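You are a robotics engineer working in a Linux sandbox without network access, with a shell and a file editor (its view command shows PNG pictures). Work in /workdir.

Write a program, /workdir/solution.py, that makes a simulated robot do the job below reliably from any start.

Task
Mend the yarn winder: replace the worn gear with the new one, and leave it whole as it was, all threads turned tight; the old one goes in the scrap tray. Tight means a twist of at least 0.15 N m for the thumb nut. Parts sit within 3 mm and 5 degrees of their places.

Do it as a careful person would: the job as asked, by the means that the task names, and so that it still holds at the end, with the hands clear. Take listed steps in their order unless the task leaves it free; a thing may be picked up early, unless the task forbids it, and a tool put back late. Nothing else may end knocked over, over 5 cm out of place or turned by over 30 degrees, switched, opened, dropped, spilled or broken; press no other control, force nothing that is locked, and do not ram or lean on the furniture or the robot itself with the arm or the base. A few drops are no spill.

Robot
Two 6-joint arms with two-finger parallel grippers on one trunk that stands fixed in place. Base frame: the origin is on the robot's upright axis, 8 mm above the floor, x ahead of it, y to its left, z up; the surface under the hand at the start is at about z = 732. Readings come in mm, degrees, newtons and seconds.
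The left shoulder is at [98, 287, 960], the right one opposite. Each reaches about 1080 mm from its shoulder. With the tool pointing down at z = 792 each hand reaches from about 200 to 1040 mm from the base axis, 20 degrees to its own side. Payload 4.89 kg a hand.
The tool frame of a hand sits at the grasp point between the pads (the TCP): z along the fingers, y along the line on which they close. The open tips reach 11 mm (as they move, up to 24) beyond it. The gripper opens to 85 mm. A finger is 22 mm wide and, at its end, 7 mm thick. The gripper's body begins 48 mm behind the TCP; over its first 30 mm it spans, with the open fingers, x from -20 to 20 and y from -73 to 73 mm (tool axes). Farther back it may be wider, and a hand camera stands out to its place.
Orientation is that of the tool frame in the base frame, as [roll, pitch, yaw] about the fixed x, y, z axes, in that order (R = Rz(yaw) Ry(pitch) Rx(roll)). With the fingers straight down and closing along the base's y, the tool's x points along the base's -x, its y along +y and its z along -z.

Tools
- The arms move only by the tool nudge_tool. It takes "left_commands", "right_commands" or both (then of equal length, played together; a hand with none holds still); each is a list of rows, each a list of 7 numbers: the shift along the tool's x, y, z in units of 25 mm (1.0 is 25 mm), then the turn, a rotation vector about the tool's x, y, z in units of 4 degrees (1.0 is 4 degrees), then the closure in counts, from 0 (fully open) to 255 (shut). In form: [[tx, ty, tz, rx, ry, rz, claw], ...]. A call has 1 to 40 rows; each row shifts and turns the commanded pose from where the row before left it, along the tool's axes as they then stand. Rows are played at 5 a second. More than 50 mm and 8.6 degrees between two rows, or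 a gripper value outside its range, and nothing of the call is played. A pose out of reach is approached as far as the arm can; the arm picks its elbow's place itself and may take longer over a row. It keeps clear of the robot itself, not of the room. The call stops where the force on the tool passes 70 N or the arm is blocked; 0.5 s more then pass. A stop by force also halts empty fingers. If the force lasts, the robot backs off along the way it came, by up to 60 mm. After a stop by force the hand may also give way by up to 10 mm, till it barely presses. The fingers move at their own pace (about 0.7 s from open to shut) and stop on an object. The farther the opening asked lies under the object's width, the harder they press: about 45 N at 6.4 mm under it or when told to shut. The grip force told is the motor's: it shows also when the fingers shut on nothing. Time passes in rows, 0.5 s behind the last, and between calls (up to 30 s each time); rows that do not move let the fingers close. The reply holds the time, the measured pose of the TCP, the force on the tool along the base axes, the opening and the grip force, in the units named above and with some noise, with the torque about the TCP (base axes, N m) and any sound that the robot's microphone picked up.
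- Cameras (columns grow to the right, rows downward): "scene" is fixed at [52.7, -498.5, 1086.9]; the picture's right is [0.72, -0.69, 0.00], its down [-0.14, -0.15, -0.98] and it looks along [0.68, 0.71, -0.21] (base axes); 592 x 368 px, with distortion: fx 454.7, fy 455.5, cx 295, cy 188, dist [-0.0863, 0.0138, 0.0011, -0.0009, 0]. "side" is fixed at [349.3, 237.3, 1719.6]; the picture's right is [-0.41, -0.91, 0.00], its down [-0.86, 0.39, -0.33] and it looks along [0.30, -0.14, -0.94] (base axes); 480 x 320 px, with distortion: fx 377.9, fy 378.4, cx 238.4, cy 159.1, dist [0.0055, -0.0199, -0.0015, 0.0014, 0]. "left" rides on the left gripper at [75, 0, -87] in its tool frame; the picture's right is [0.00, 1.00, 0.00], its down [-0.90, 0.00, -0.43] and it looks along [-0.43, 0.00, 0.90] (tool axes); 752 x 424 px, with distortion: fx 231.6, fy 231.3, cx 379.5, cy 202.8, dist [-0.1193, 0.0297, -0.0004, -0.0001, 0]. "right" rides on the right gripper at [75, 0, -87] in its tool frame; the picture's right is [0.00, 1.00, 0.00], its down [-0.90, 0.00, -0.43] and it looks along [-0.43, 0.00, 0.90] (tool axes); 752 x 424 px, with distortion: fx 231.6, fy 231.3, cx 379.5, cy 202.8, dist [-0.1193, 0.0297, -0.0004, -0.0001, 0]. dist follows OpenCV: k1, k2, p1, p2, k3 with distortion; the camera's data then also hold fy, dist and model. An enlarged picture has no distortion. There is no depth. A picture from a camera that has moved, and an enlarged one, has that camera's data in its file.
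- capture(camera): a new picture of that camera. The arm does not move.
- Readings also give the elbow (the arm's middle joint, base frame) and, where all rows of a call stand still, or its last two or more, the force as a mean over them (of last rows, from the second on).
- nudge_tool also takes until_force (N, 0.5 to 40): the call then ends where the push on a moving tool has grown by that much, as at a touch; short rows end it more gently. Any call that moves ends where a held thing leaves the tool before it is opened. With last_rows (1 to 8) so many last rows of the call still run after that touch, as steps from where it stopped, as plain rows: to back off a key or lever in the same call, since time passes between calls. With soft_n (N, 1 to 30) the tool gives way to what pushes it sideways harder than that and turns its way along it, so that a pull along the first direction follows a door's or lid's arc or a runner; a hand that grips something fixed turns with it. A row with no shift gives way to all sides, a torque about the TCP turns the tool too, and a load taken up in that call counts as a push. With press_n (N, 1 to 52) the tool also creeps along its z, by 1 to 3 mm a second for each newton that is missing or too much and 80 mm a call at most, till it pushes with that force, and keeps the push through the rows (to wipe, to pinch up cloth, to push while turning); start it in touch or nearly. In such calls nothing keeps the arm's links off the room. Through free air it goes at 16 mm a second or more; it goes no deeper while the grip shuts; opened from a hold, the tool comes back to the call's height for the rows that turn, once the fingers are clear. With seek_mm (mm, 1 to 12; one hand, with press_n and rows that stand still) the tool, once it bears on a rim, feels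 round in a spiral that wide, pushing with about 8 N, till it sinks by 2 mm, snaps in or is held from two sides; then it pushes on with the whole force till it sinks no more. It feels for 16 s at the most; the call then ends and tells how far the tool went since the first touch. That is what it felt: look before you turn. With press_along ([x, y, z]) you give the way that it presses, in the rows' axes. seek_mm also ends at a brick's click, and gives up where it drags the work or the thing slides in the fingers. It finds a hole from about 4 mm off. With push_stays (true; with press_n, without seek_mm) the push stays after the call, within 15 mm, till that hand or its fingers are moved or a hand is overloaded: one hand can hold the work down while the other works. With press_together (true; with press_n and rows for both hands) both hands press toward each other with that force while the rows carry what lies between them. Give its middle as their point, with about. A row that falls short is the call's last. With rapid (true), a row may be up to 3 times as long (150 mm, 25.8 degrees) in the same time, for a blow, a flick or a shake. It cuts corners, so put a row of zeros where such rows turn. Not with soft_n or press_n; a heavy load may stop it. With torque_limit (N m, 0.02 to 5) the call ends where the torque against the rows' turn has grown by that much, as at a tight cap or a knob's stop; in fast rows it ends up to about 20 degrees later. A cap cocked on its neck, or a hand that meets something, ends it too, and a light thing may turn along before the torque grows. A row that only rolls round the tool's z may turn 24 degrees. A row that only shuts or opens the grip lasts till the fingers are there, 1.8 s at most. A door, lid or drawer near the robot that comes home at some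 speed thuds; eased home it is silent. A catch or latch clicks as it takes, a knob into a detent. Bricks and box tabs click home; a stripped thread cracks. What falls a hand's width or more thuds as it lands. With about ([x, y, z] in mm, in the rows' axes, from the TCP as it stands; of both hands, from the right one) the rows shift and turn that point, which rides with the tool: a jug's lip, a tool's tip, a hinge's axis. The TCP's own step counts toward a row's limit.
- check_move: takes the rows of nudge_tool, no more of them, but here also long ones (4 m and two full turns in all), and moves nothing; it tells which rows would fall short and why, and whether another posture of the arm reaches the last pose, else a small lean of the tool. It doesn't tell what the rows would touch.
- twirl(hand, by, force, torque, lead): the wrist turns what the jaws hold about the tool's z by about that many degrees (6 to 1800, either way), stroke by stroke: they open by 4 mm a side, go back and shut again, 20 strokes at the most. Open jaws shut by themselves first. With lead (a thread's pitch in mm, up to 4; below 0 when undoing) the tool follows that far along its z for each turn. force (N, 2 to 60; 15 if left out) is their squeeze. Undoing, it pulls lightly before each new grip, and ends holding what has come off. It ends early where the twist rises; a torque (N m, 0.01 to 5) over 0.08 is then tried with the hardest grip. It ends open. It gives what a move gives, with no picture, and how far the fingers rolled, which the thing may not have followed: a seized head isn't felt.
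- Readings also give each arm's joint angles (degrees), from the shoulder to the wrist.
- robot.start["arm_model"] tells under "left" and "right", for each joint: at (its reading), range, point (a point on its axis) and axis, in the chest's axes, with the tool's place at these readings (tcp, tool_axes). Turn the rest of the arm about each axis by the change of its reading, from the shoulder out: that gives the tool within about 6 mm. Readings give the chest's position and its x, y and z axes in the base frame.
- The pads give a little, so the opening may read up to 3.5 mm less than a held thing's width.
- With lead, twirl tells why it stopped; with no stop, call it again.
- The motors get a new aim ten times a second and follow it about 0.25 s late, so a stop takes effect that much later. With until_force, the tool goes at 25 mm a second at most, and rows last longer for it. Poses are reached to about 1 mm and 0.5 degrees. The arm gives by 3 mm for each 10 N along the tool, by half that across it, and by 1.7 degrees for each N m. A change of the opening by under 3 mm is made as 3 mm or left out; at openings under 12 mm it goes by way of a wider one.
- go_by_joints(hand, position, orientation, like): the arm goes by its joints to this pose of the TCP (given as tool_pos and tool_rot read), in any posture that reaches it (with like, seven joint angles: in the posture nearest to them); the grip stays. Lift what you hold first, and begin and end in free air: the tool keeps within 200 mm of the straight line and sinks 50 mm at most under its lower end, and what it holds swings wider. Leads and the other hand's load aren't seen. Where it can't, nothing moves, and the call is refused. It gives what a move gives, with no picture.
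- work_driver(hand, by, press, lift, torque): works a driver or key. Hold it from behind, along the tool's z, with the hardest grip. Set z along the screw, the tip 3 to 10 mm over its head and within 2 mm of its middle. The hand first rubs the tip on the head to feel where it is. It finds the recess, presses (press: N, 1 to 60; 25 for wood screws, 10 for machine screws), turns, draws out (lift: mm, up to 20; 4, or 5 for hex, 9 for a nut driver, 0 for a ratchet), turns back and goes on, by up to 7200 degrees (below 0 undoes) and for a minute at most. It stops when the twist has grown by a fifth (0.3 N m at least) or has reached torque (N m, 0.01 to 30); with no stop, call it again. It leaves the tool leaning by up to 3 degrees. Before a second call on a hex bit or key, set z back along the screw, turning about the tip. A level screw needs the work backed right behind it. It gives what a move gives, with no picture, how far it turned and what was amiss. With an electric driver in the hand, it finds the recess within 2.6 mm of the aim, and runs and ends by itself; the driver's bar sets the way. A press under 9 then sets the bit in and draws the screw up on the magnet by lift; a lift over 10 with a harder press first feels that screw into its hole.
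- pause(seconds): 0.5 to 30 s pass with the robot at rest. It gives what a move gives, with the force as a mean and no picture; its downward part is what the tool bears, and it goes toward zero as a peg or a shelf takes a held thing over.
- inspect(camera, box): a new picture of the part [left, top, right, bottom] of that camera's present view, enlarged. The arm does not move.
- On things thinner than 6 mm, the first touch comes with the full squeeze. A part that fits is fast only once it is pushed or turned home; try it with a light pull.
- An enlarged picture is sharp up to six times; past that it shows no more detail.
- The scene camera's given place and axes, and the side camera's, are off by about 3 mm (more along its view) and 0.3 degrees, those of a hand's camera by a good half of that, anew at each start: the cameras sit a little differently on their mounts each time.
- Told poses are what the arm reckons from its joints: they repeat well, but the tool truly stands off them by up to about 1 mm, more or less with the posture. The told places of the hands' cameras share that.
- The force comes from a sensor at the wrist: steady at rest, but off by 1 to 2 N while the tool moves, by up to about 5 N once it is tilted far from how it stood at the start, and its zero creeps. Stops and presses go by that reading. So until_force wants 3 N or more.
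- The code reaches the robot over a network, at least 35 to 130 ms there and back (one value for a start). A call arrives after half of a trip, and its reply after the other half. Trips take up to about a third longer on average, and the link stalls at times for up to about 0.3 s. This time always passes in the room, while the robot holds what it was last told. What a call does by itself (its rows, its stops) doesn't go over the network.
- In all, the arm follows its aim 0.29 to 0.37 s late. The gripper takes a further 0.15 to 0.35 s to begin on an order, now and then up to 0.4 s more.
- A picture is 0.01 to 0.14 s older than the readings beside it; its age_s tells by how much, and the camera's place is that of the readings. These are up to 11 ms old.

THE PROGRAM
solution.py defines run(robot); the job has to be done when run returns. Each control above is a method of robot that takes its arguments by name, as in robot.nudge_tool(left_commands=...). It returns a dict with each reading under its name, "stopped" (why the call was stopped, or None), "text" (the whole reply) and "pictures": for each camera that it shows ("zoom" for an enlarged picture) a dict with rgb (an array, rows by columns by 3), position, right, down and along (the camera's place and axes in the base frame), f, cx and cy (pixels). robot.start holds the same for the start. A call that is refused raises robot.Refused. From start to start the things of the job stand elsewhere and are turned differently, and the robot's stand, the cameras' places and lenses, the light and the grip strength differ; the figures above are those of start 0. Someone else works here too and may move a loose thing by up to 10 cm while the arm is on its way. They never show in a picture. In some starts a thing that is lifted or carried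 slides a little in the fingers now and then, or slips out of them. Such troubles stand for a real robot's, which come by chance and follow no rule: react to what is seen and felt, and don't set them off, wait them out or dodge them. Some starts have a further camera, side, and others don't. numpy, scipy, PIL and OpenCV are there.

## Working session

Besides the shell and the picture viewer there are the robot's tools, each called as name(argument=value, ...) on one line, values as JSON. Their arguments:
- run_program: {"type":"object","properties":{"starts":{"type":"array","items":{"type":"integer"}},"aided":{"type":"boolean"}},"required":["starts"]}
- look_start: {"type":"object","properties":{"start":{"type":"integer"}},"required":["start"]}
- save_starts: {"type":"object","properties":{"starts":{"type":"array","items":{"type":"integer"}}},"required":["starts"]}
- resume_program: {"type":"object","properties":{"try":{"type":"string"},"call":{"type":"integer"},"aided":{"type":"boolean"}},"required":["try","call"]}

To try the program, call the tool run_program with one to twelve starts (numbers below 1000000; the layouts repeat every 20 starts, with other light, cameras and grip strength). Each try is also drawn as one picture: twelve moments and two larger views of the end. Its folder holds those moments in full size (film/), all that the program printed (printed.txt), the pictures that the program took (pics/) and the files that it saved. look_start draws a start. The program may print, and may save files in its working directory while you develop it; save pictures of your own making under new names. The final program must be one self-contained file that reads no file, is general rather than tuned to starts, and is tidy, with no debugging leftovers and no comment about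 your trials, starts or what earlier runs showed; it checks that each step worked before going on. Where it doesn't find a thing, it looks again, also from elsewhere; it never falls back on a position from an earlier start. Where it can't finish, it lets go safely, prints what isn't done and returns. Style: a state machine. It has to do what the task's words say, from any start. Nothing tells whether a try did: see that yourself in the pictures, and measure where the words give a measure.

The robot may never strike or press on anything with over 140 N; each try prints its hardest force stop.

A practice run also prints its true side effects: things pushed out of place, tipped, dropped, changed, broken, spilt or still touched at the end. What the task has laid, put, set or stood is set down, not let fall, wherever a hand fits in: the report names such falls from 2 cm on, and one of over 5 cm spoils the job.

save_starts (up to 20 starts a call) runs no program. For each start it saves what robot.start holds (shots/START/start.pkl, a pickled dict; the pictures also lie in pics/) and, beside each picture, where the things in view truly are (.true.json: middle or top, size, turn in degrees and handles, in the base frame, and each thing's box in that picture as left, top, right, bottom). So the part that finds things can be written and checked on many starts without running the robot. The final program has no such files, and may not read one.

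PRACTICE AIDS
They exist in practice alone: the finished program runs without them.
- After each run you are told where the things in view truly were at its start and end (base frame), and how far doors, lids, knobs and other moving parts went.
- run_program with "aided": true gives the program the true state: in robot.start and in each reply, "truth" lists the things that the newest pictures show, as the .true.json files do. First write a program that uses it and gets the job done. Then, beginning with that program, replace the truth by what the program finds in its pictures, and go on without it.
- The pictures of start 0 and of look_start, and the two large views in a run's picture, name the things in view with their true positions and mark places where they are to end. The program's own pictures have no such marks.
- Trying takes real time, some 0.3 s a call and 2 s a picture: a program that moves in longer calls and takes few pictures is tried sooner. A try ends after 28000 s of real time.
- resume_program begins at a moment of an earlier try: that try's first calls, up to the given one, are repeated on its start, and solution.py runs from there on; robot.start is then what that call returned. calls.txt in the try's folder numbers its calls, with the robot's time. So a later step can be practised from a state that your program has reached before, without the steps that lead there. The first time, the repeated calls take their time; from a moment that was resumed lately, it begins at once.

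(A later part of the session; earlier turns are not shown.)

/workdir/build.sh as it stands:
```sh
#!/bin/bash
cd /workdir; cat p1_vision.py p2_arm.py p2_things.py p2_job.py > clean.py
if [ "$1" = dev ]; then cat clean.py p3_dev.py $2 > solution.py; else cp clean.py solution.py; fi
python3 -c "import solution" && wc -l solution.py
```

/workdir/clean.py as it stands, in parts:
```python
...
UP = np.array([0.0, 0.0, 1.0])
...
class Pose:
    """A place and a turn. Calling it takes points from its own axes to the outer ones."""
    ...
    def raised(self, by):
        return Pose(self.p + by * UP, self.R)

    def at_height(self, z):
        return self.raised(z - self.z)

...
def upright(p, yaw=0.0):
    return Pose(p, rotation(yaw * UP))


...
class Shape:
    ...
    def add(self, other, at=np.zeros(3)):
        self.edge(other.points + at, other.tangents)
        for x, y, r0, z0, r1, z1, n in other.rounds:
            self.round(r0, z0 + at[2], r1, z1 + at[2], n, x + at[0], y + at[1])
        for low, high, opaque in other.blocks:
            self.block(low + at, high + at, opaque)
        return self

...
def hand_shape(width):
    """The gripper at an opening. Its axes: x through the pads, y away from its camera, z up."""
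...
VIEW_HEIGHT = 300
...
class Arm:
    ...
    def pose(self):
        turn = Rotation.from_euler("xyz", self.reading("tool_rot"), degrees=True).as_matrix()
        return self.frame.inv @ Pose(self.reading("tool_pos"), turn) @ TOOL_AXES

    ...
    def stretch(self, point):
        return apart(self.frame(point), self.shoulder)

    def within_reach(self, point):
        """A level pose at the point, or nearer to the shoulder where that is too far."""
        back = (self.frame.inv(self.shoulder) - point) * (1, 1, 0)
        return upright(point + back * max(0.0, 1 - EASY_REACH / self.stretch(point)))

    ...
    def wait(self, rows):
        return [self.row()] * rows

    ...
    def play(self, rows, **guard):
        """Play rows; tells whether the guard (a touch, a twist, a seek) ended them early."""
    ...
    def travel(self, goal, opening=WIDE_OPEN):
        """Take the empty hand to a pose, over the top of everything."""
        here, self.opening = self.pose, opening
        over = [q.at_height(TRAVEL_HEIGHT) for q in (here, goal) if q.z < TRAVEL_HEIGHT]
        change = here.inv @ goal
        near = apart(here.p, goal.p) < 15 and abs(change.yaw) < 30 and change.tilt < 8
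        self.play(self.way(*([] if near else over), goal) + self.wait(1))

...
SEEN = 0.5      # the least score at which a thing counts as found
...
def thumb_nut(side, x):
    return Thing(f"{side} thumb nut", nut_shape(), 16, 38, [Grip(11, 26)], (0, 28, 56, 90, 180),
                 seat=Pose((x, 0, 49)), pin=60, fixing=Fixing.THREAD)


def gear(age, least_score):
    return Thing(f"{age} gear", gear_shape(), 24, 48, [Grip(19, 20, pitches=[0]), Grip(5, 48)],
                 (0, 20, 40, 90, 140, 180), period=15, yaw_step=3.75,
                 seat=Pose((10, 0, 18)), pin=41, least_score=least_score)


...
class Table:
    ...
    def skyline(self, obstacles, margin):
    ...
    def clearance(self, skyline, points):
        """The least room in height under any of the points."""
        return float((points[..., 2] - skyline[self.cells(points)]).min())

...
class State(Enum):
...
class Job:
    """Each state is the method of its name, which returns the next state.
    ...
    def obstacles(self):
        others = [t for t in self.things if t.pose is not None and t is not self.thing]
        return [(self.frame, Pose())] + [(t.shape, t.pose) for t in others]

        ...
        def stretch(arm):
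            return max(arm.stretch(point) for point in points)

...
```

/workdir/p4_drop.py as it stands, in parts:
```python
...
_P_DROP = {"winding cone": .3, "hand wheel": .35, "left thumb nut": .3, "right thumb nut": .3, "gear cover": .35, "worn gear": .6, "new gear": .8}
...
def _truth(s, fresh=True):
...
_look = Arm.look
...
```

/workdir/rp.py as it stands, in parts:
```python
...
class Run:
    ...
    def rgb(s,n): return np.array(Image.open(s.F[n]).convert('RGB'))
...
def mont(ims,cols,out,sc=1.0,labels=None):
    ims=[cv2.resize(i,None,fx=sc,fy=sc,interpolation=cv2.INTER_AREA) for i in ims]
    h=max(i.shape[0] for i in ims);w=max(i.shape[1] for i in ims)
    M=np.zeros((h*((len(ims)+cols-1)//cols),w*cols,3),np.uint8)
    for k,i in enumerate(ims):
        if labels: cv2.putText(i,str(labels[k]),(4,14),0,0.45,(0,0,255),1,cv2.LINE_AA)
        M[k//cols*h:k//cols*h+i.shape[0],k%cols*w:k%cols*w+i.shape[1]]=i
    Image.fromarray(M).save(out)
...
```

View /workdir/pics/v.png

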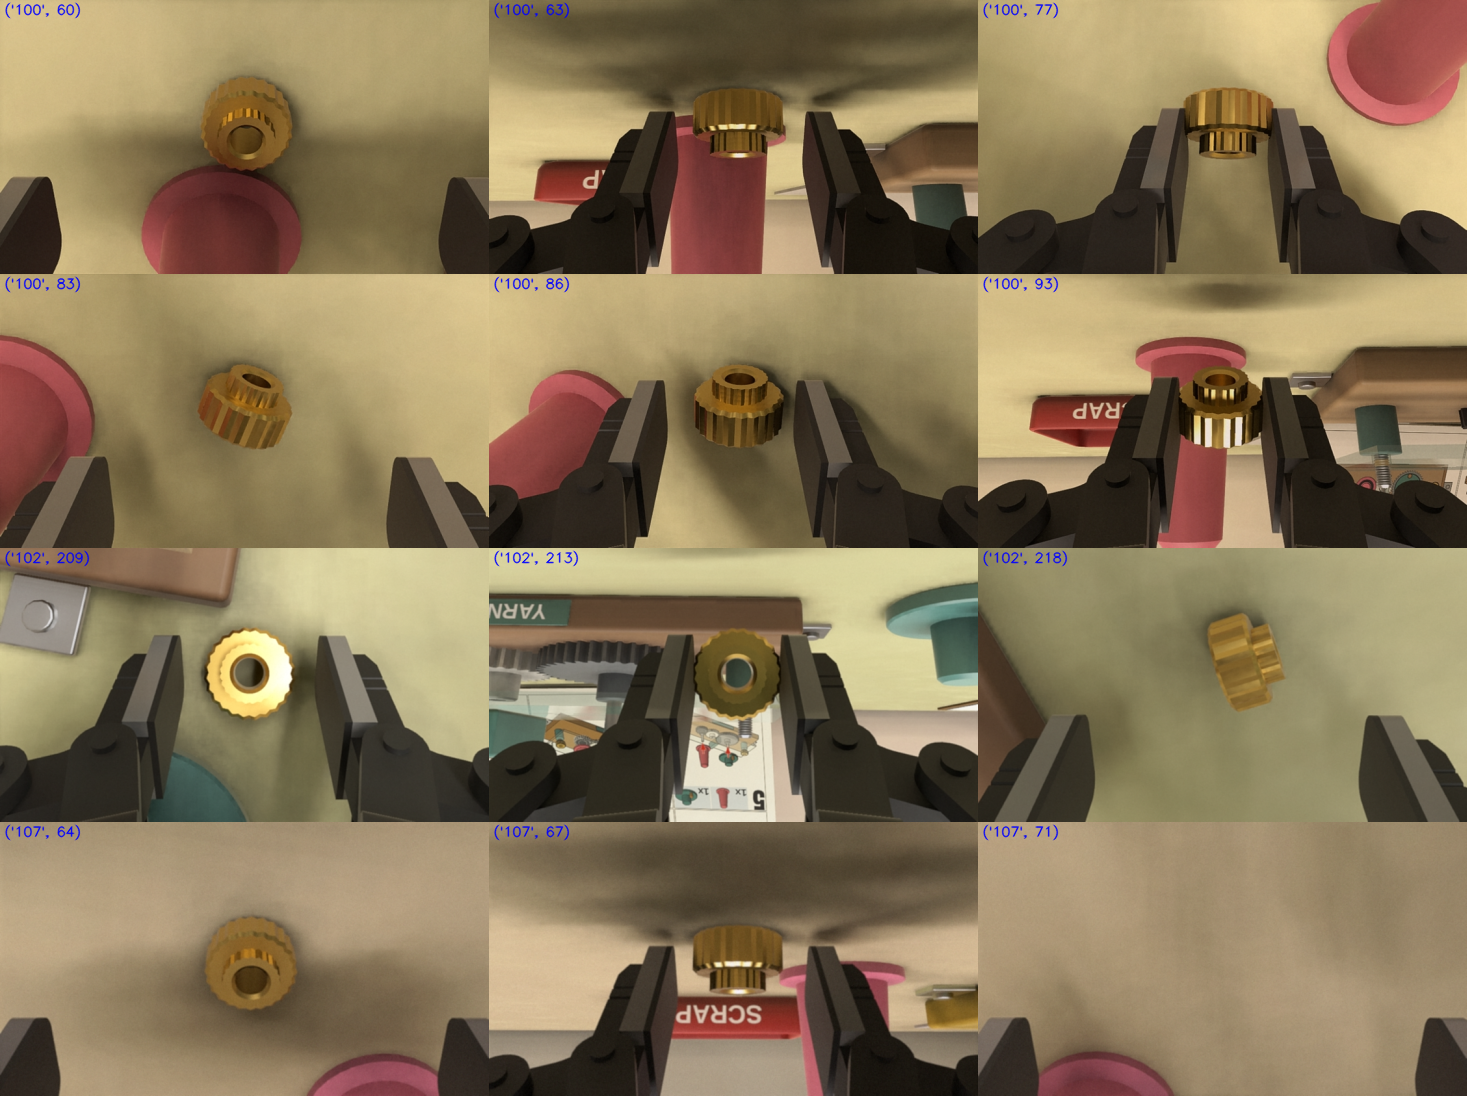

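```bash
cd /workdir && cat > p5_collect.py <<'E'

# ---- collect pictures of fallen parts (development only)
for _k in _P_DROP: _P_DROP[_k] = 1
_P_LEAN = 0.65
_rec = Job.recover
def _rec2(s):
    if s.hold is None or s.laden: return _rec(s)
    arm, th = s.arm, s.thing
    th.pose = arm.pose @ s.hold; s.hold = None; at = th.middle
    arm.travel(arm.within_reach((at[0], min(at[1], 100), VIEW_HEIGHT))); arm.play(arm.wait(20))
    _look(arm, np.r_[at[:2], th.height / 2], 90 + th.span); _truth(s, False); _PICS[max(_PICS)]["high"] = (th.name, at, th.pose.yaw)
    arm.play(arm.wait(30))
    for p in _truth(s)[:1]:
        th.pose = Pose(p - UP * th.height / 2)
        if p[2] > -5 and p[1] < 160 and arm.stretch(p) < 900:
            for yaw in (0, _rd.choice((70, -70))):
                if yaw and p[1] > 110: break
                h = upright(p, yaw).at_height(p[2] + max(th.height / 2, min(p[2], 35)) + 42)
                room = s.table.clearance(s.table.skyline(s.obstacles(), 8), h(hand_shape(85).cloud))
                arm.travel(h.raised(max(0, 8 - room)))
                _look(arm, p, th.span); _truth(s, False); _PICS[max(_PICS)]["close"] = (th.name, p)
    s.steps.pop(0); s.states = s.troubles = s.setbacks = 0
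    return State.DONE if th is s.new else State.LOOK
Job.recover = _rec2
E
./build.sh dev "p4_drop.py p5_collect.py"
```

```text
1546 solution.py
```

run_program(starts=[108,110,111,112,113,114,115,116,117,118], aided=true)

```text
start 108: the program ran to its end; ended at 781 s after 189 calls; force stops 0; side effects: none; picture: runs/017_start108/film.png
truly, at the start (base frame, mm): large gear middle [582.0, 88.0, 776.0], turned -86.0 degrees; small gear middle [590.0, -20.0, 776.0], turned -86.0 degrees; new gear middle [649.0, 254.0, 758.0], turned 83.0 degrees; gear cover middle [586.0, 34.0, 803.0], turned -86.0 degrees; thumb nut middle [577.0, 159.0, 803.0], turned -86.0 degrees; thumb nut middle [596.0, -91.0, 803.0], turned -86.0 degrees; hand wheel middle [582.0, 88.0, 814.0], turned -86.0 degrees; winding cone middle [590.0, -20.0, 838.0], turned -86.0 degrees; worn gear middle [587.0, 24.0, 776.0], turned -86.0 degrees; scrap tray top [697.0, -238.0, 750.0], turned -86.0 degrees; scrap tray middle [697.0, -238.0, 757.0], turned -86.0 degrees
truly, at the end (base frame, mm): large gear middle [582.0, 88.0, 776.0], turned -86.0 degrees; small gear middle [590.0, -20.0, 776.0], turned -86.0 degrees; new gear middle [583.0, 245.0, 758.0], turned 83.0 degrees; gear cover middle [586.0, 34.0, 803.0], turned -86.0 degrees; thumb nut middle [577.0, 159.0, 803.0], turned -86.0 degrees; thumb nut middle [517.0, -190.0, 759.0], turned -109.0 degrees; hand wheel middle [563.0, 124.0, 822.0], turned -86.0 degrees; winding cone middle [560.0, -217.0, 766.0], turned 143.0 degrees; worn gear middle [587.0, 24.0, 776.0], turned -86.0 degrees; scrap tray top [697.0, -238.0, 750.0], turned -86.0 degrees; leaflet middle [869.0, 79.0, 879.0], turned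 -73.0 degrees; scrap tray middle [697.0, -238.0, 757.0], turned -86.0 degrees
winding cone, carry: drop
right thumb nut, carry: drop
hand wheel, carry: drop
left thumb nut, grasp: there is no room for the hand
left thumb nut, grasp: there is no room for the hand
left thumb nut, grasp: there is no room for the hand
Traceback (most recent call last):
  File "solution.py", line 1453, in run
    try: Job(spy).run()
         ~~~~~~~~~~~~^^
  File "solution.py", line 883, in run
    state = getattr(self, state.name.lower())()
  File "solution.py", line 1511, in _jlook2
    try: return _jlook(s)
                ~~~~~~^^^
  File "solution.py", line 1443, in g
    try: return f(s)
                ~^^^
  File "solution.py", line 1109, in look
    picture = self.arm.look(thing.middle, thing.span)
  File "solution.py", line 1520, in _look2
    raise SystemError("quit")
SystemError: quit

t 780.3 calls 181

start 110: the program ran to its end; ended at 359 s after 135 calls; force stops 0; side effects: none; picture: runs/017_start110/film.png
truly, at the start (base frame, mm): large gear middle [735.0, -90.0, 761.0], turned -95.0 degrees; small gear middle [726.0, -197.0, 761.0], turned -95.0 degrees; new gear middle [850.0, 57.0, 743.0], turned 60.0 degrees; gear cover middle [730.0, -144.0, 788.0], turned -95.0 degrees; thumb nut middle [741.0, -19.0, 788.0], turned -95.0 degrees; thumb nut middle [720.0, -268.0, 788.0], turned -95.0 degrees; hand wheel middle [735.0, -90.0, 799.0], turned -95.0 degrees; winding cone middle [726.0, -197.0, 822.0], turned -95.0 degrees; worn gear middle [730.0, -154.0, 761.0], turned -95.0 degrees; scrap tray top [796.0, -430.0, 735.0], turned -95.0 degrees
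truly, at the end (base frame, mm): large gear middle [735.0, -90.0, 761.0], turned -95.0 degrees; small gear middle [726.0, -197.0, 761.0], turned -95.0 degrees; new gear middle [850.0, 57.0, 743.0], turned 60.0 degrees; gear cover middle [730.0, -144.0, 788.0], turned -95.0 degrees; thumb nut middle [696.0, 53.0, 741.0], turned -149.0 degrees; thumb nut middle [683.0, -325.0, 739.0], turned 60.0 degrees; hand wheel middle [759.0, 82.0, 749.0], turned 103.0 degrees; winding cone middle [667.0, 4.0, 750.0], turned 12.0 degrees; worn gear middle [730.0, -154.0, 761.0], turned -95.0 degrees; scrap tray top [796.0, -430.0, 735.0], turned -95.0 degrees; leaflet middle [1042.0, -55.0, 863.0], turned -83.0 degrees
winding cone, carry: drop
right thumb nut, carry: drop
hand wheel, carry: drop
left thumb nut, carry: the right arm fell short
left thumb nut, look: the right arm fell short
left thumb nut, let_go: the right arm fell short
left thumb nut, let_go: the right arm fell short
left thumb nut, let_go: the right arm fell short
left thumb nut, let_go: the right arm fell short
left thumb nut, let_go: the right arm fell short
left thumb nut, let_go: the right arm fell short
left thumb nut, let_go: the right arm fell short
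Not done: take off the left thumb nut; take off the gear cover; put the worn gear in the scrap tray; fit the new gear; fit the gear cover; fit the left thumb nut; fit the hand wheel; fit the right thumb nut; fit the winding cone
left thumb nut, give_up: the right arm fell short
t 358.9 calls 132

start 111: the program ran to its end; ended at 498 s after 189 calls; force stops 0; side effects: winder old gear was dropped, not set down; picture: runs/017_start111/film.png
truly, at the start (base frame, mm): large gear middle [696.0, 154.0, 772.0], turned -83.0 degrees; small gear middle [708.0, 46.0, 772.0], turned -83.0 degrees; new gear middle [621.0, 452.0, 754.0], turned 64.0 degrees; gear cover middle [702.0, 100.0, 798.0], turned -83.0 degrees; thumb nut middle [687.0, 224.0, 798.0], turned -83.0 degrees; thumb nut middle [717.0, -24.0, 798.0], turned -83.0 degrees; hand wheel middle [696.0, 154.0, 809.0], turned -83.0 degrees; winding cone middle [708.0, 46.0, 833.0], turned -83.0 degrees; worn gear middle [703.0, 90.0, 772.0], turned -83.0 degrees; scrap tray top [824.0, -167.0, 745.0], turned -83.0 degrees; scrap tray middle [824.0, -167.0, 752.0], turned -83.0 degrees
truly, at the end (base frame, mm): large gear middle [696.0, 154.0, 772.0], turned -83.0 degrees; small gear middle [708.0, 46.0, 772.0], turned -88.0 degrees; new gear middle [616.0, 283.0, 754.0], turned -96.0 degrees; gear cover middle [610.0, 89.0, 766.0], turned -81.0 degrees; thumb nut middle [601.0, 265.0, 749.0], turned 80.0 degrees; thumb nut middle [714.0, -200.0, 749.0], turned 167.0 degrees; hand wheel middle [640.0, 318.0, 759.0], turned -79.0 degrees; winding cone middle [749.0, -251.0, 761.0], turned -174.0 degrees; worn gear middle [837.0, 37.0, 754.0], turned -58.0 degrees; scrap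 tray top [824.0, -167.0, 745.0], turned -83.0 degrees; leaflet middle [926.0, 201.0, 874.0], turned -75.0 degrees
winding cone, carry: drop
right thumb nut, carry: drop
hand wheel, carry: drop
left thumb nut, carry: drop
gear cover, carry: drop
worn gear, carry: drop
new gear, carry: drop
t 498.0 calls 182

start 112: the program ran to its end; ended at 483 s after 193 calls; force stops 0; side effects: winder old gear was dropped, not set down; picture: runs/017_start112/film.png
truly, at the start (base frame, mm): large gear middle [634.0, 166.0, 766.0], turned -88.0 degrees; small gear middle [638.0, 59.0, 766.0], turned -88.0 degrees; new gear middle [772.0, 140.0, 748.0], turned 20.0 degrees; gear cover middle [636.0, 113.0, 792.0], turned -88.0 degrees; thumb nut middle [631.0, 237.0, 792.0], turned -88.0 degrees; thumb nut middle [640.0, -12.0, 792.0], turned -88.0 degrees; hand wheel middle [634.0, 166.0, 803.0], turned -88.0 degrees; winding cone middle [638.0, 59.0, 827.0], turned -88.0 degrees; worn gear middle [636.0, 103.0, 766.0], turned -88.0 degrees; scrap tray top [736.0, -164.0, 739.0], turned -88.0 degrees; scrap tray middle [736.0, -164.0, 746.0], turned -88.0 degrees
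truly, at the end (base frame, mm): large gear middle [634.0, 166.0, 766.0], turned -88.0 degrees; small gear middle [638.0, 59.0, 766.0], turned -88.0 degrees; new gear middle [716.0, 120.0, 748.0], turned 29.0 degrees; gear cover middle [486.0, 107.0, 749.0], turned -88.0 degrees; thumb nut middle [460.0, 239.0, 749.0], turned -102.0 degrees; thumb nut middle [492.0, -22.0, 749.0], turned -111.0 degrees; hand wheel middle [588.0, 320.0, 753.0], turned -98.0 degrees; winding cone middle [631.0, -136.0, 755.0], turned 140.0 degrees; worn gear middle [737.0, -37.0, 747.0], turned -122.0 degrees; scrap tray top [736.0, -164.0, 739.0], turned -88.0 degrees; leaflet middle [942.0, 110.0, 868.0], turned -90.0 degrees; scrap tray middle [736.0, -164.0, 746.0], turned -88.0 degrees
winding cone, carry: drop
right thumb nut, carry: drop
hand wheel, carry: drop
left thumb nut, carry: drop
gear cover, carry: drop
worn gear, carry: drop
new gear, carry: drop
t 483.0 calls 186

start 113: the program ran to its end; ended at 747 s after 279 calls; force stops 0; side effects: winder nut1 on the floor; winder old gear was dropped, not set down; picture: runs/017_start113/film.png
truly, at the start (base frame, mm): large gear middle [717.0, -117.0, 776.0], turned -99.0 degrees; small gear middle [699.0, -223.0, 776.0], turned -99.0 degrees; new gear middle [779.0, 55.0, 758.0], turned 75.0 degrees; gear cover middle [708.0, -170.0, 803.0], turned -99.0 degrees; thumb nut middle [728.0, -47.0, 803.0], turned -99.0 degrees; thumb nut middle [688.0, -293.0, 803.0], turned -99.0 degrees; hand wheel middle [717.0, -117.0, 814.0], turned -99.0 degrees; winding cone middle [699.0, -223.0, 838.0], turned -99.0 degrees; worn gear middle [706.0, -180.0, 776.0], turned -99.0 degrees; scrap tray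 top [752.0, -461.0, 750.0], turned -99.0 degrees; scrap tray middle [752.0, -461.0, 757.0], turned -99.0 degrees
truly, at the end (base frame, mm): large gear middle [717.0, -117.0, 776.0], turned -99.0 degrees; small gear middle [699.0, -223.0, 776.0], turned -99.0 degrees; new gear middle [706.0, -180.0, 776.0], turned 81.0 degrees; gear cover middle [614.0, -209.0, 775.0], turned -102.0 degrees; thumb nut middle [558.0, -65.0, 754.0], turned -89.0 degrees; thumb nut middle [-1795.0, 45.0, 19.0], turned -2.0 degrees; hand wheel middle [645.0, 57.0, 764.0], turned -105.0 degrees; winding cone middle [659.0, -22.0, 765.0], turned 176.0 degrees; worn gear middle [646.0, -665.0, 761.0], turned -23.0 degrees; scrap tray top [752.0, -461.0, 750.0], turned -99.0 degrees; scrap tray middle [752.0, -461.0, 757.0], turned -99.0 degrees
winding cone, carry: drop
right thumb nut, carry: drop
hand wheel, carry: drop
left thumb nut, carry: drop
gear cover, carry: drop
worn gear, carry: drop
new gear, carry: the right arm fell short
gear cover, carry: drop
left thumb nut, grasp: there is no room for the hand
left thumb nut, grasp: there is no room for the hand
left thumb nut, grasp: there is no room for the hand
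left thumb nut, grasp: it is no longer between the fingers
left thumb nut, grasp: it is no longer between the fingers
left thumb nut, grasp: there is no room for the hand
left thumb nut, grasp: there is no room for the hand
left thumb nut, grasp: it is no longer between the fingers
left thumb nut, grasp: there is no room for the hand
Not done: fit the left thumb nut; fit the hand wheel; fit the right thumb nut; fit the winding cone
t 747.0 calls 271

start 114: the program ran to its end; ended at 504 s after 182 calls; force stops 0; side effects: winder old gear was dropped, not set down; picture: runs/017_start114/film.png
truly, at the start (base frame, mm): large gear middle [672.0, 120.0, 769.0], turned -87.0 degrees; small gear middle [678.0, 12.0, 769.0], turned -87.0 degrees; new gear middle [661.0, 353.0, 751.0], turned -162.0 degrees; gear cover middle [675.0, 66.0, 796.0], turned -87.0 degrees; thumb nut middle [669.0, 190.0, 796.0], turned -87.0 degrees; thumb nut middle [681.0, -59.0, 796.0], turned -87.0 degrees; hand wheel middle [672.0, 120.0, 807.0], turned -87.0 degrees; winding cone middle [678.0, 12.0, 831.0], turned -87.0 degrees; worn gear middle [675.0, 56.0, 769.0], turned -87.0 degrees; scrap tray top [779.0, -210.0, 743.0], turned -87.0 degrees
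truly, at the end (base frame, mm): large gear middle [672.0, 120.0, 769.0], turned -87.0 degrees; small gear middle [678.0, 12.0, 769.0], turned -87.0 degrees; new gear middle [827.0, 212.0, 751.0], turned 0.0 degrees; gear cover middle [602.0, 52.0, 770.0], turned -89.0 degrees; thumb nut middle [663.0, 324.0, 747.0], turned 90.0 degrees; thumb nut middle [696.0, -424.0, 752.0], turned -84.0 degrees; hand wheel middle [540.0, 173.0, 757.0], turned -133.0 degrees; winding cone middle [559.0, -129.0, 759.0], turned -60.0 degrees; worn gear middle [718.0, -68.0, 769.0], turned 151.0 degrees; scrap tray top [779.0, -210.0, 743.0], turned -87.0 degrees; leaflet middle [937.0, 96.0, 872.0], turned -97.0 degrees; scrap tray middle [779.0, -210.0, 750.0], turned -87.0 degrees; clipboard middle [938.0, 619.0, 748.0], turned -90.0 degrees
winding cone, carry: drop
right thumb nut, carry: drop
hand wheel, carry: drop
left thumb nut, carry: drop
gear cover, carry: drop
worn gear, carry: drop
new gear, carry: drop
t 503.4 calls 175

start 115: the program ran to its end; ended at 482 s after 183 calls; force stops 0; side effects: winder old gear was dropped, not set down; picture: runs/017_start115/film.png
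truly, at the start (base frame, mm): large gear middle [674.0, 93.0, 778.0], turned -95.0 degrees; small gear middle [664.0, -15.0, 778.0], turned -95.0 degrees; new gear middle [779.0, 275.0, 760.0], turned 44.0 degrees; gear cover middle [669.0, 39.0, 805.0], turned -95.0 degrees; thumb nut middle [680.0, 163.0, 805.0], turned -95.0 degrees; thumb nut middle [658.0, -86.0, 805.0], turned -95.0 degrees; hand wheel middle [674.0, 93.0, 816.0], turned -95.0 degrees; winding cone middle [664.0, -15.0, 840.0], turned -95.0 degrees; worn gear middle [668.0, 29.0, 778.0], turned -95.0 degrees; scrap tray top [734.0, -248.0, 752.0], turned -95.0 degrees; scrap tray middle [734.0, -248.0, 759.0], turned -95.0 degrees
truly, at the end (base frame, mm): large gear middle [674.0, 93.0, 778.0], turned -95.0 degrees; small gear middle [664.0, -15.0, 778.0], turned -95.0 degrees; new gear middle [828.0, 314.0, 763.0], turned -22.0 degrees; gear cover middle [519.0, 54.0, 762.0], turned -96.0 degrees; thumb nut middle [662.0, 282.0, 756.0], turned 119.0 degrees; thumb nut middle [627.0, -152.0, 756.0], turned 168.0 degrees; hand wheel middle [659.0, 367.0, 766.0], turned -130.0 degrees; winding cone middle [723.0, -149.0, 768.0], turned -103.0 degrees; worn gear middle [701.0, -178.0, 773.0], turned -175.0 degrees; scrap tray top [734.0, -248.0, 752.0], turned -95.0 degrees; clipboard middle [1005.0, 551.0, 757.0], turned -98.0 degrees; leaflet middle [1001.0, -27.0, 881.0], turned -90.0 degrees
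winding cone, carry: drop
right thumb nut, carry: drop
hand wheel, carry: drop
left thumb nut, carry: drop
gear cover, carry: drop
worn gear, carry: drop
new gear, carry: drop
t 481.6 calls 176

start 116: the program ran to its end; ended at 471 s after 178 calls; force stops 0; side effects: none; picture: runs/017_start116/film.png
truly, at the start (base frame, mm): large gear middle [634.0, -56.0, 764.0], turned -99.0 degrees; small gear middle [618.0, -163.0, 764.0], turned -99.0 degrees; new gear middle [610.0, 194.0, 746.0], turned 128.0 degrees; gear cover middle [626.0, -110.0, 791.0], turned -99.0 degrees; thumb nut middle [644.0, 14.0, 791.0], turned -99.0 degrees; thumb nut middle [607.0, -233.0, 791.0], turned -99.0 degrees; hand wheel middle [634.0, -56.0, 802.0], turned -99.0 degrees; winding cone middle [618.0, -163.0, 826.0], turned -99.0 degrees; worn gear middle [624.0, -120.0, 764.0], turned -99.0 degrees; scrap tray top [673.0, -400.0, 738.0], turned -99.0 degrees; scrap tray middle [673.0, -400.0, 745.0], turned -99.0 degrees
truly, at the end (base frame, mm): large gear middle [634.0, -56.0, 764.0], turned -98.0 degrees; small gear middle [618.0, -163.0, 764.0], turned -99.0 degrees; new gear middle [605.0, -18.0, 771.0], turned 137.0 degrees; gear cover middle [507.0, -149.0, 748.0], turned -99.0 degrees; thumb nut middle [523.0, -22.0, 748.0], turned -97.0 degrees; thumb nut middle [338.0, -726.0, 747.0], turned 67.0 degrees; hand wheel middle [487.0, 57.0, 756.0], turned -26.0 degrees; winding cone middle [509.0, -593.0, 754.0], turned -180.0 degrees; worn gear middle [625.0, -120.0, 764.0], turned -91.0 degrees; scrap tray top [673.0, -400.0, 738.0], turned -99.0 degrees; leaflet middle [921.0, -100.0, 867.0], turned -92.0 degrees; scrap tray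 middle [673.0, -400.0, 745.0], turned -99.0 degrees
winding cone, carry: drop
right thumb nut, carry: drop
hand wheel, carry: drop
left thumb nut, carry: drop
gear cover, carry: drop
worn gear, carry: drop
new gear, carry: drop
t 470.6 calls 171

start 117: the program ran to its end; ended at 513 s after 198 calls; force stops 0; side effects: winder old gear was dropped, not set down; picture: runs/017_start117/film.png
truly, at the start (base frame, mm): large gear middle [695.0, -100.0, 778.0], turned -103.0 degrees; small gear middle [671.0, -206.0, 778.0], turned -103.0 degrees; new gear middle [542.0, -240.0, 760.0], turned -101.0 degrees; gear cover middle [683.0, -153.0, 805.0], turned -103.0 degrees; thumb nut middle [711.0, -31.0, 805.0], turned -103.0 degrees; thumb nut middle [655.0, -275.0, 805.0], turned -103.0 degrees; hand wheel middle [695.0, -100.0, 816.0], turned -103.0 degrees; winding cone middle [671.0, -206.0, 840.0], turned -103.0 degrees; worn gear middle [681.0, -163.0, 778.0], turned -103.0 degrees; scrap tray top [707.0, -446.0, 752.0], turned -103.0 degrees; scrap tray middle [707.0, -446.0, 759.0], turned -103.0 degrees
truly, at the end (base frame, mm): large gear middle [695.0, -100.0, 778.0], turned -103.0 degrees; small gear middle [670.0, -206.0, 778.0], turned -102.0 degrees; new gear middle [539.0, -240.0, 760.0], turned -103.0 degrees; gear cover middle [586.0, -72.0, 772.0], turned -104.0 degrees; thumb nut middle [649.0, 20.0, 756.0], turned 34.0 degrees; thumb nut middle [635.0, -333.0, 756.0], turned 176.0 degrees; hand wheel middle [733.0, 74.0, 766.0], turned -114.0 degrees; winding cone middle [581.0, -476.0, 768.0], turned -49.0 degrees; worn gear middle [690.0, -220.0, 788.0], turned 166.0 degrees; scrap tray top [707.0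, -446.0, 752.0], turned -103.0 degrees; scrap tray middle [707.0, -446.0, 759.0], turned -103.0 degrees; leaflet middle [924.0, -162.0, 881.0], turned -113.0 degrees
winding cone, carry: drop
right thumb nut, carry: drop
hand wheel, carry: drop
left thumb nut, carry: drop
gear cover, carry: drop
worn gear, carry: drop
new gear, carry: drop
t 513.0 calls 191

start 118: the program ran to its end; ended at 764 s after 261 calls; force stops 0; side effects: none; picture: runs/017_start118/film.png
truly, at the start (base frame, mm): large gear middle [709.0, 84.0, 769.0], turned -82.0 degrees; small gear middle [723.0, -23.0, 769.0], turned -82.0 degrees; new gear middle [714.0, 262.0, 751.0], turned -50.0 degrees; gear cover middle [716.0, 30.0, 796.0], turned -82.0 degrees; thumb nut middle [699.0, 154.0, 796.0], turned -82.0 degrees; thumb nut middle [732.0, -94.0, 796.0], turned -82.0 degrees; hand wheel middle [709.0, 84.0, 807.0], turned -82.0 degrees; winding cone middle [723.0, -23.0, 831.0], turned -82.0 degrees; worn gear middle [717.0, 20.0, 769.0], turned -82.0 degrees; scrap tray top [842.0, -235.0, 743.0], turned -82.0 degrees; scrap tray middle [842.0, -235.0, 750.0], turned -82.0 degrees
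truly, at the end (base frame, mm): 
winding cone, carry: drop
right thumb nut, carry: drop
hand wheel, carry: drop
left thumb nut, carry: drop
gear cover, carry: drop
worn gear, grasp: there is no room for the hand
worn gear, grasp: there is no room for the hand
worn gear, grasp: there is no room for the hand
worn gear, grasp: there is no room for the hand
worn gear, grasp: there is no room for the hand
worn gear, grasp: there is no room for the hand
worn gear, grasp: there is no room for the hand
worn gear, grasp: there is no room for the hand
worn gear, grasp: there is no room for the hand
Not done: put the worn gear in the scrap tray; fit the new gear; fit the gear cover; fit the left thumb nut; fit the hand wheel; fit the right thumb nut; fit the winding cone
t 764.2 calls 256
```

```bash
cd /workdir && grep -n "fell short" -B14 -A12 runs/017_start110/log.txt | head -48 | cut -c1-330; echo; grep -n "fell short" -B6 -A8 runs/017_start113/log.txt | head -20 | cut -c1-330; grep frames runs/017_start11[03]/log.txt; sed -n 105,106p runs/017_start110/calls.txt | cut -c1-600
```

```text
135-     #103 r t270 n28 (-125.3 -0.1 79.1|-0.1 -0.1 119.8) w25.8 F [-0.7, 3.0, -6.0] T 0.0  
136-     #104 r t278 n28 (-125.2 0.2 80.4|-0.1 0.1 120.1) w25.8 F [0.0, 0.3, -7.9] T 0.0  
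137-     #105 r t286 n28 (-125.4 0.1 81.1|0.1 0.0 120.2) w25.8 F [-0.1, 3.7, -5.3] T -0.02  
138-     #106 r t293 n28 (-125.4 -0.4 81.6|0.1 0.0 120.0) w25.8 F [0.1, 2.4, -4.9] T -0.04  
139-     #107 r t301 n28 (-125.7 -0.2 82.5|-0.0 0.0 120.0) w25.8 F [0.5, 3.2, -5.1] T 0.0  
140-     #108 r t308 n28 (-125.5 -0.1 83.6|0.1 0.0 119.9) w25.8 F [-0.2, 3.7, -5.3] T -0.02  
141-     #109 r t316 n28 (-125.4 0.1 84.3|-0.0 0.0 120.0) w25.8 F [-0.2, 3.4, -5.2] T -0.03  
142-     #110 r t324 n28 (-125.2 0.2 87.8|0.0 -0.0 119.5) w25.8 F [-0.2, 0.2, -0.3] T 0.0  
143-DRAW_OFF  left thumb nut ASIDE t324
144-     #111 r t325 n3 (-125.4 0.2 96.7|0.0 -0.0 119.5) w25.8 F [-0.4, 0.4, 0.0] T -0.02 {'until_force': 20} 
145-CARRY  left thumb nut ASIDE t325
146-  DROP at row 9 lean True
147-     #112 r t328 n10 (-197.2 -55.1 123.3|-0.2 -0.2 65.5) w25.8 F [-0.2, 0.4, 0.1] T -0.02  
148-     #113 r t330 n7 (-204.5 -55.5 134.3|-34.6 -13.3 69.9) w25.8 F [-1.3, -0.1, -0.5] T 0.04  right hand out of reach, approached as far as the arm can: row 7 (row 7: joint 3 at its end (1 is at the shoulder); short by 2.0 mm and 4.0 degrees)
149:  !!TROUBLE Trouble('the right arm fell short')
150-RECOVER  left thumb nut ASIDE t330
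151-     #114 r t331 n3 (-204.7 -55.4 135.2|-34.5 -13.3 69.8) w25.8 F [-1.0, 0.1, -0.2] T 0.03  
152-     #115 r t337 n29 (-205.4 -54.0 29.3|-34.6 -13.3 69.8) w25.8 F [-0.2, 0.5, 1.3] T -0.01 {'until_force': 6} stopped in row 29 (right) TOUCH
153-LET_GO  left thumb nut ASIDE t337
154-     #116 r t340 n3 (-219.5 -54.6 48.1|-34.1 -13.4 69.8) w37.7 F [-0.4, 0.3, -0.4] T -0.03  
155-LOOK  left thumb nut ASIDE t340
156-     #117 r t341 n25 (-219.1 -55.5 68.6|-34.0 -13.5 69.8) w85.0 F [-1.6, 0.4, 0.1] T 0.07  right hand out of reach, approached as far as the arm can: row 1 (row 1: joint 3 at its end (1 is at the shoulder); short by 22.0 mm and 0.0 degrees)
157:  !!TROUBLE Trouble('the right arm fell short')
158-  TRUTH thumb nut [-1.252e+02 -1.000e-01  5.760e+01] tilt 0 | believed [-193.3  -54.3   13.3] tilt 37
159-RECOVER  left thumb nut ASIDE t341
160-     #118 r t342 n3 (-219.1 -55.5 68.6|-34.0 -13.5 69.8) w85.0 F [-1.8, 0.4, 0.1] T 0.08  
161-LET_GO  left thumb nut ASIDE t342
162-     #119 r t344 n2 (-220.1 -56.1 71.8|-33.9 -13.6 69.8) w85.0 F [-1.0, 0.3, -0.3] T 0.01  right hand out of reach, approached as far as the arm can: row 2 (row 2: joint 3 at its end (1 is at the shoulder); short by 7.0 mm and 0.0 degrees)
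163:  !!TROUBLE Trouble('the right arm fell short')
164-RECOVER  left thumb nut ASIDE t344
165-     #120 r t345 n3 (-220.0 -56.1 71.6|-33.9 -13.5 69.8) w85.0 F [-1.0, 0.1, -0.1] T 0.0  
166-LET_GO  left thumb nut ASIDE t345
167-     #121 r t346 n2 (-221.5 -56.8 74.7|-33.8 -13.6 70.3) w85.0 F [-0.8, 0.3, 0.0] T -0.01  right hand out of reach, approached as far as the arm can: row 2 (row 2: joint 3 at its end (1 is at the shoulder); short by 7.0 mm and 0.0 degrees)
168:  !!TROUBLE Trouble('the right arm fell short')
169-RECOVER  left thumb nut ASIDE t346
170-     #122 r t347 n3 (-221.4 -56.8 74.8|-33.9 -13.6 70.3) w85.0 F [-0.9, 0.2, -0.1] T 0.0  
171-LET_GO  left thumb nut ASIDE t347
172-     #123 r t348 n2 (-222.5 -57.4 77.8|-33.8 -13.6 70.3) w85.0 F [-1.1, 0.3, -0.5] T 0.02  right hand out of reach, approached as far as the arm can: row 2 (row 2: joint 3 at its end (1 is at the shoulder); short by 7.0 mm and 0.0 degrees)
173:  !!TROUBLE Trouble('the right arm fell short')
174-RECOVER  left thumb nut ASIDE t348
175-     #124 r t350 n3 (-222.5 -57.4 77.8|-33.8 -13.6 70.3) w85.0 F [-1.0, 0.2, -0.2] T 0.02  
176-LET_GO  left thumb nut ASIDE t350
177-     #125 r t351 n2 (-224.4 -58.0 81.0|-33.4 -13.9 70.2) w85.0 F [-0.7, 0.4, -0.4] T 0.0  right hand out of reach, approached as far as the arm can: row 2 (row 2: joint 3 at its end (1 is at the shoulder); short by 7.0 mm and 0.0 degrees)
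178:  !!TROUBLE Trouble('the right arm fell short')
179-RECOVER  left thumb nut ASIDE t351
180-     #126 r t352 n3 (-224.4 -58.0 80.9|-33.3 -13.9 70.2) w85.0 F [-0.6, 0.4, -0.4] T -0.02  
181-LET_GO  left thumb nut ASIDE t352
182-     #127 r t353 n2 (-225.5 -58.8 83.1|-33.3 -13.9 70.2) w85.0 F [-1.0, 0.3, -0.1] T 0.01  right hand out of reach, approached as far as the arm can: row 2 (row 2: joint 3 at its end (1 is at the shoulder); short by 7.0 mm and 0.0 degrees)

216-DRAW_OFF  new gear MOUNT t439
217-     #160 r t440 n4 (-232.9 33.1 48.4|-0.1 -0.2 0.3) w20.1 F [-0.3, 1.1, 0.4] T -0.01 {'until_force': 20} 
218-CARRY  new gear MOUNT t440
219-  DROP at row 5 lean True
220-     #161 r t442 n6 (-184.5 26.4 132.4|-0.4 0.0 1.4) w20.1 F [-0.1, 1.0, 0.0] T -0.01  
221-     #162 r t444 n5 (-184.8 29.4 146.1|-17.4 -6.1 2.3) w20.1 F [-0.1, 1.4, 0.3] T 0.06  right hand out of reach, approached as far as the arm can: row 5 (row 5: joint 3 at its end (1 is at the shoulder); short by 3.0 mm and 6.0 degrees)
222:  !!TROUBLE Trouble('the right arm fell short')
223-RECOVER  new gear MOUNT t444
224-     #163 r t445 n3 (-184.9 29.4 146.0|-17.4 -6.1 2.3) w20.1 F [-0.3, 1.2, 0.2] T 0.06  
225-CARRY  new gear MOUNT t445
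226-     #164 r t449 n18 (-136.3 -164.8 51.3|-0.4 -0.2 -0.1) w20.1 F [0.3, 1.2, 0.4] T -0.01  
227-ALIGN  new gear MOUNT t449
228-     @165 find pts360 g45 span8 cpu0.4 (-136.1 -164.7 14.8|0.1 0.0 -0.4) score 0.77 other 0.00
229-     @165 find pts360 g4 span2 cpu0.2 (-136.1 -164.7 14.8|0.1 -0.0 -0.4) score 0.77 other 0.00
230-     #166 r t451 n1 (-135.4 -165.2 45.2|-0.4 -0.2 -0.1) w20.1 F [-0.4, 1.2, 0.3] T -0.01  
runs/017_start110/log.txt:   frames [('(730.3 -143.8 730.4|0.0 0.0 -94.9)', array([-3.16, -0.09, -4.08])), ('(730.3 -143.8 730.4|0.0 0.0 -94.9)', array([0., 0., 0.]))]
runs/017_start113/log.txt:   frames [('(708.6 -170.1 745.7|0.0 0.0 -99.3)', array([ 1.06, -0.34,  0.41])), ('(708.6 -170.1 745.7|0.0 0.0 -99.3)', array([0., 0., 0.]))]
105 262.9 s nudge_tool
106 270.4 s nudge_tool
```

```bash
cd /workdir && cat > ds.py <<'E'
from rp import *
import re,glob
def mk(name):
    t={'winding cone':winding_cone,'hand wheel':hand_wheel,'gear cover':gear_cover,'worn gear':lambda:gear('worn',SEEN-0.1),'new gear':lambda:gear('new',SEEN)}.get(name,lambda:thumb_nut(name.split()[0],125))()
    t.pose=Pose(); return t
CLOSE=[];HIGH=[];RUNS={}
for d in sorted(glob.glob('runs/017_*')):
    r=RUNS[d[-3:]]=Run(d)
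    for n,e in sorted(r.P.items()):
        if 'close' in e and 'truth' in e: CLOSE.append((d[-3:],n,*e['truth']))
        if 'high' in e: HIGH.append((d[-3:],n,*e['high'],e.get('truth')))
if __name__=='__main__':
    for s,r in RUNS.items():
        t=open(r.d+'/log.txt').read()
        print(s,end=': ')
        for m in re.finditer(r'DROP at row \d+ lean (\w+)(?:.*\n){1,12}?  TRUTH (\w+ \w+) (\[.*?\]) tilt (\d+)',t): print(m.group(2).split()[-1],'L' if m.group(1)=='True' else '-',m.group(4),end=' | ')
        print()
    C=[c for c in CLOSE if c[4]>3]; seen=set(); ims=[];lab=[]
    for s,n,name,p,tilt in C:
        if (s,name) in seen: continue
        seen.add((s,name)); ims.append(RUNS[s].rgb(n)[:,130:-130]); lab.append(f'{s}/{n} {tilt}')
    print(len(CLOSE),len(ims)); mont(ims,7,'pics/v.png',0.42,lab)
E
python3 ds.py
```

```text
108: cone L 99 | nut L 90 | wheel L 17 | 
110: cone L 99 | nut - 0 | wheel L 0 | nut L 0 | 
111: cone L 99 | nut L 180 | wheel L 0 | nut L 0 | cover - 12 | gear L 0 | gear L 174 | 
112: cone L 99 | nut L 22 | wheel L 0 | nut - 0 | cover - 0 | gear - 180 | gear - 0 | 
113: cone L 99 | nut L 90 | wheel - 0 | nut L 0 | cover - 0 | gear L 133 | cover - 18 | 
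114: cone L 99 | nut L 90 | wheel L 56 | nut L 180 | cover - 16 | gear L 0 | gear L 0 | 
115: cone L 99 | nut - 0 | wheel L 0 | nut - 180 | cover - 0 | gear L 54 | gear L 133 | 
116: cone L 99 | nut L 90 | wheel - 126 | nut - 0 | cover - 0 | gear - 0 | gear L 20 | 
117: cone - 99 | nut L 0 | wheel L 0 | nut L 180 | cover - 5 | gear L 103 | gear - 0 | 
118: cone L 99 | 
106 32
```

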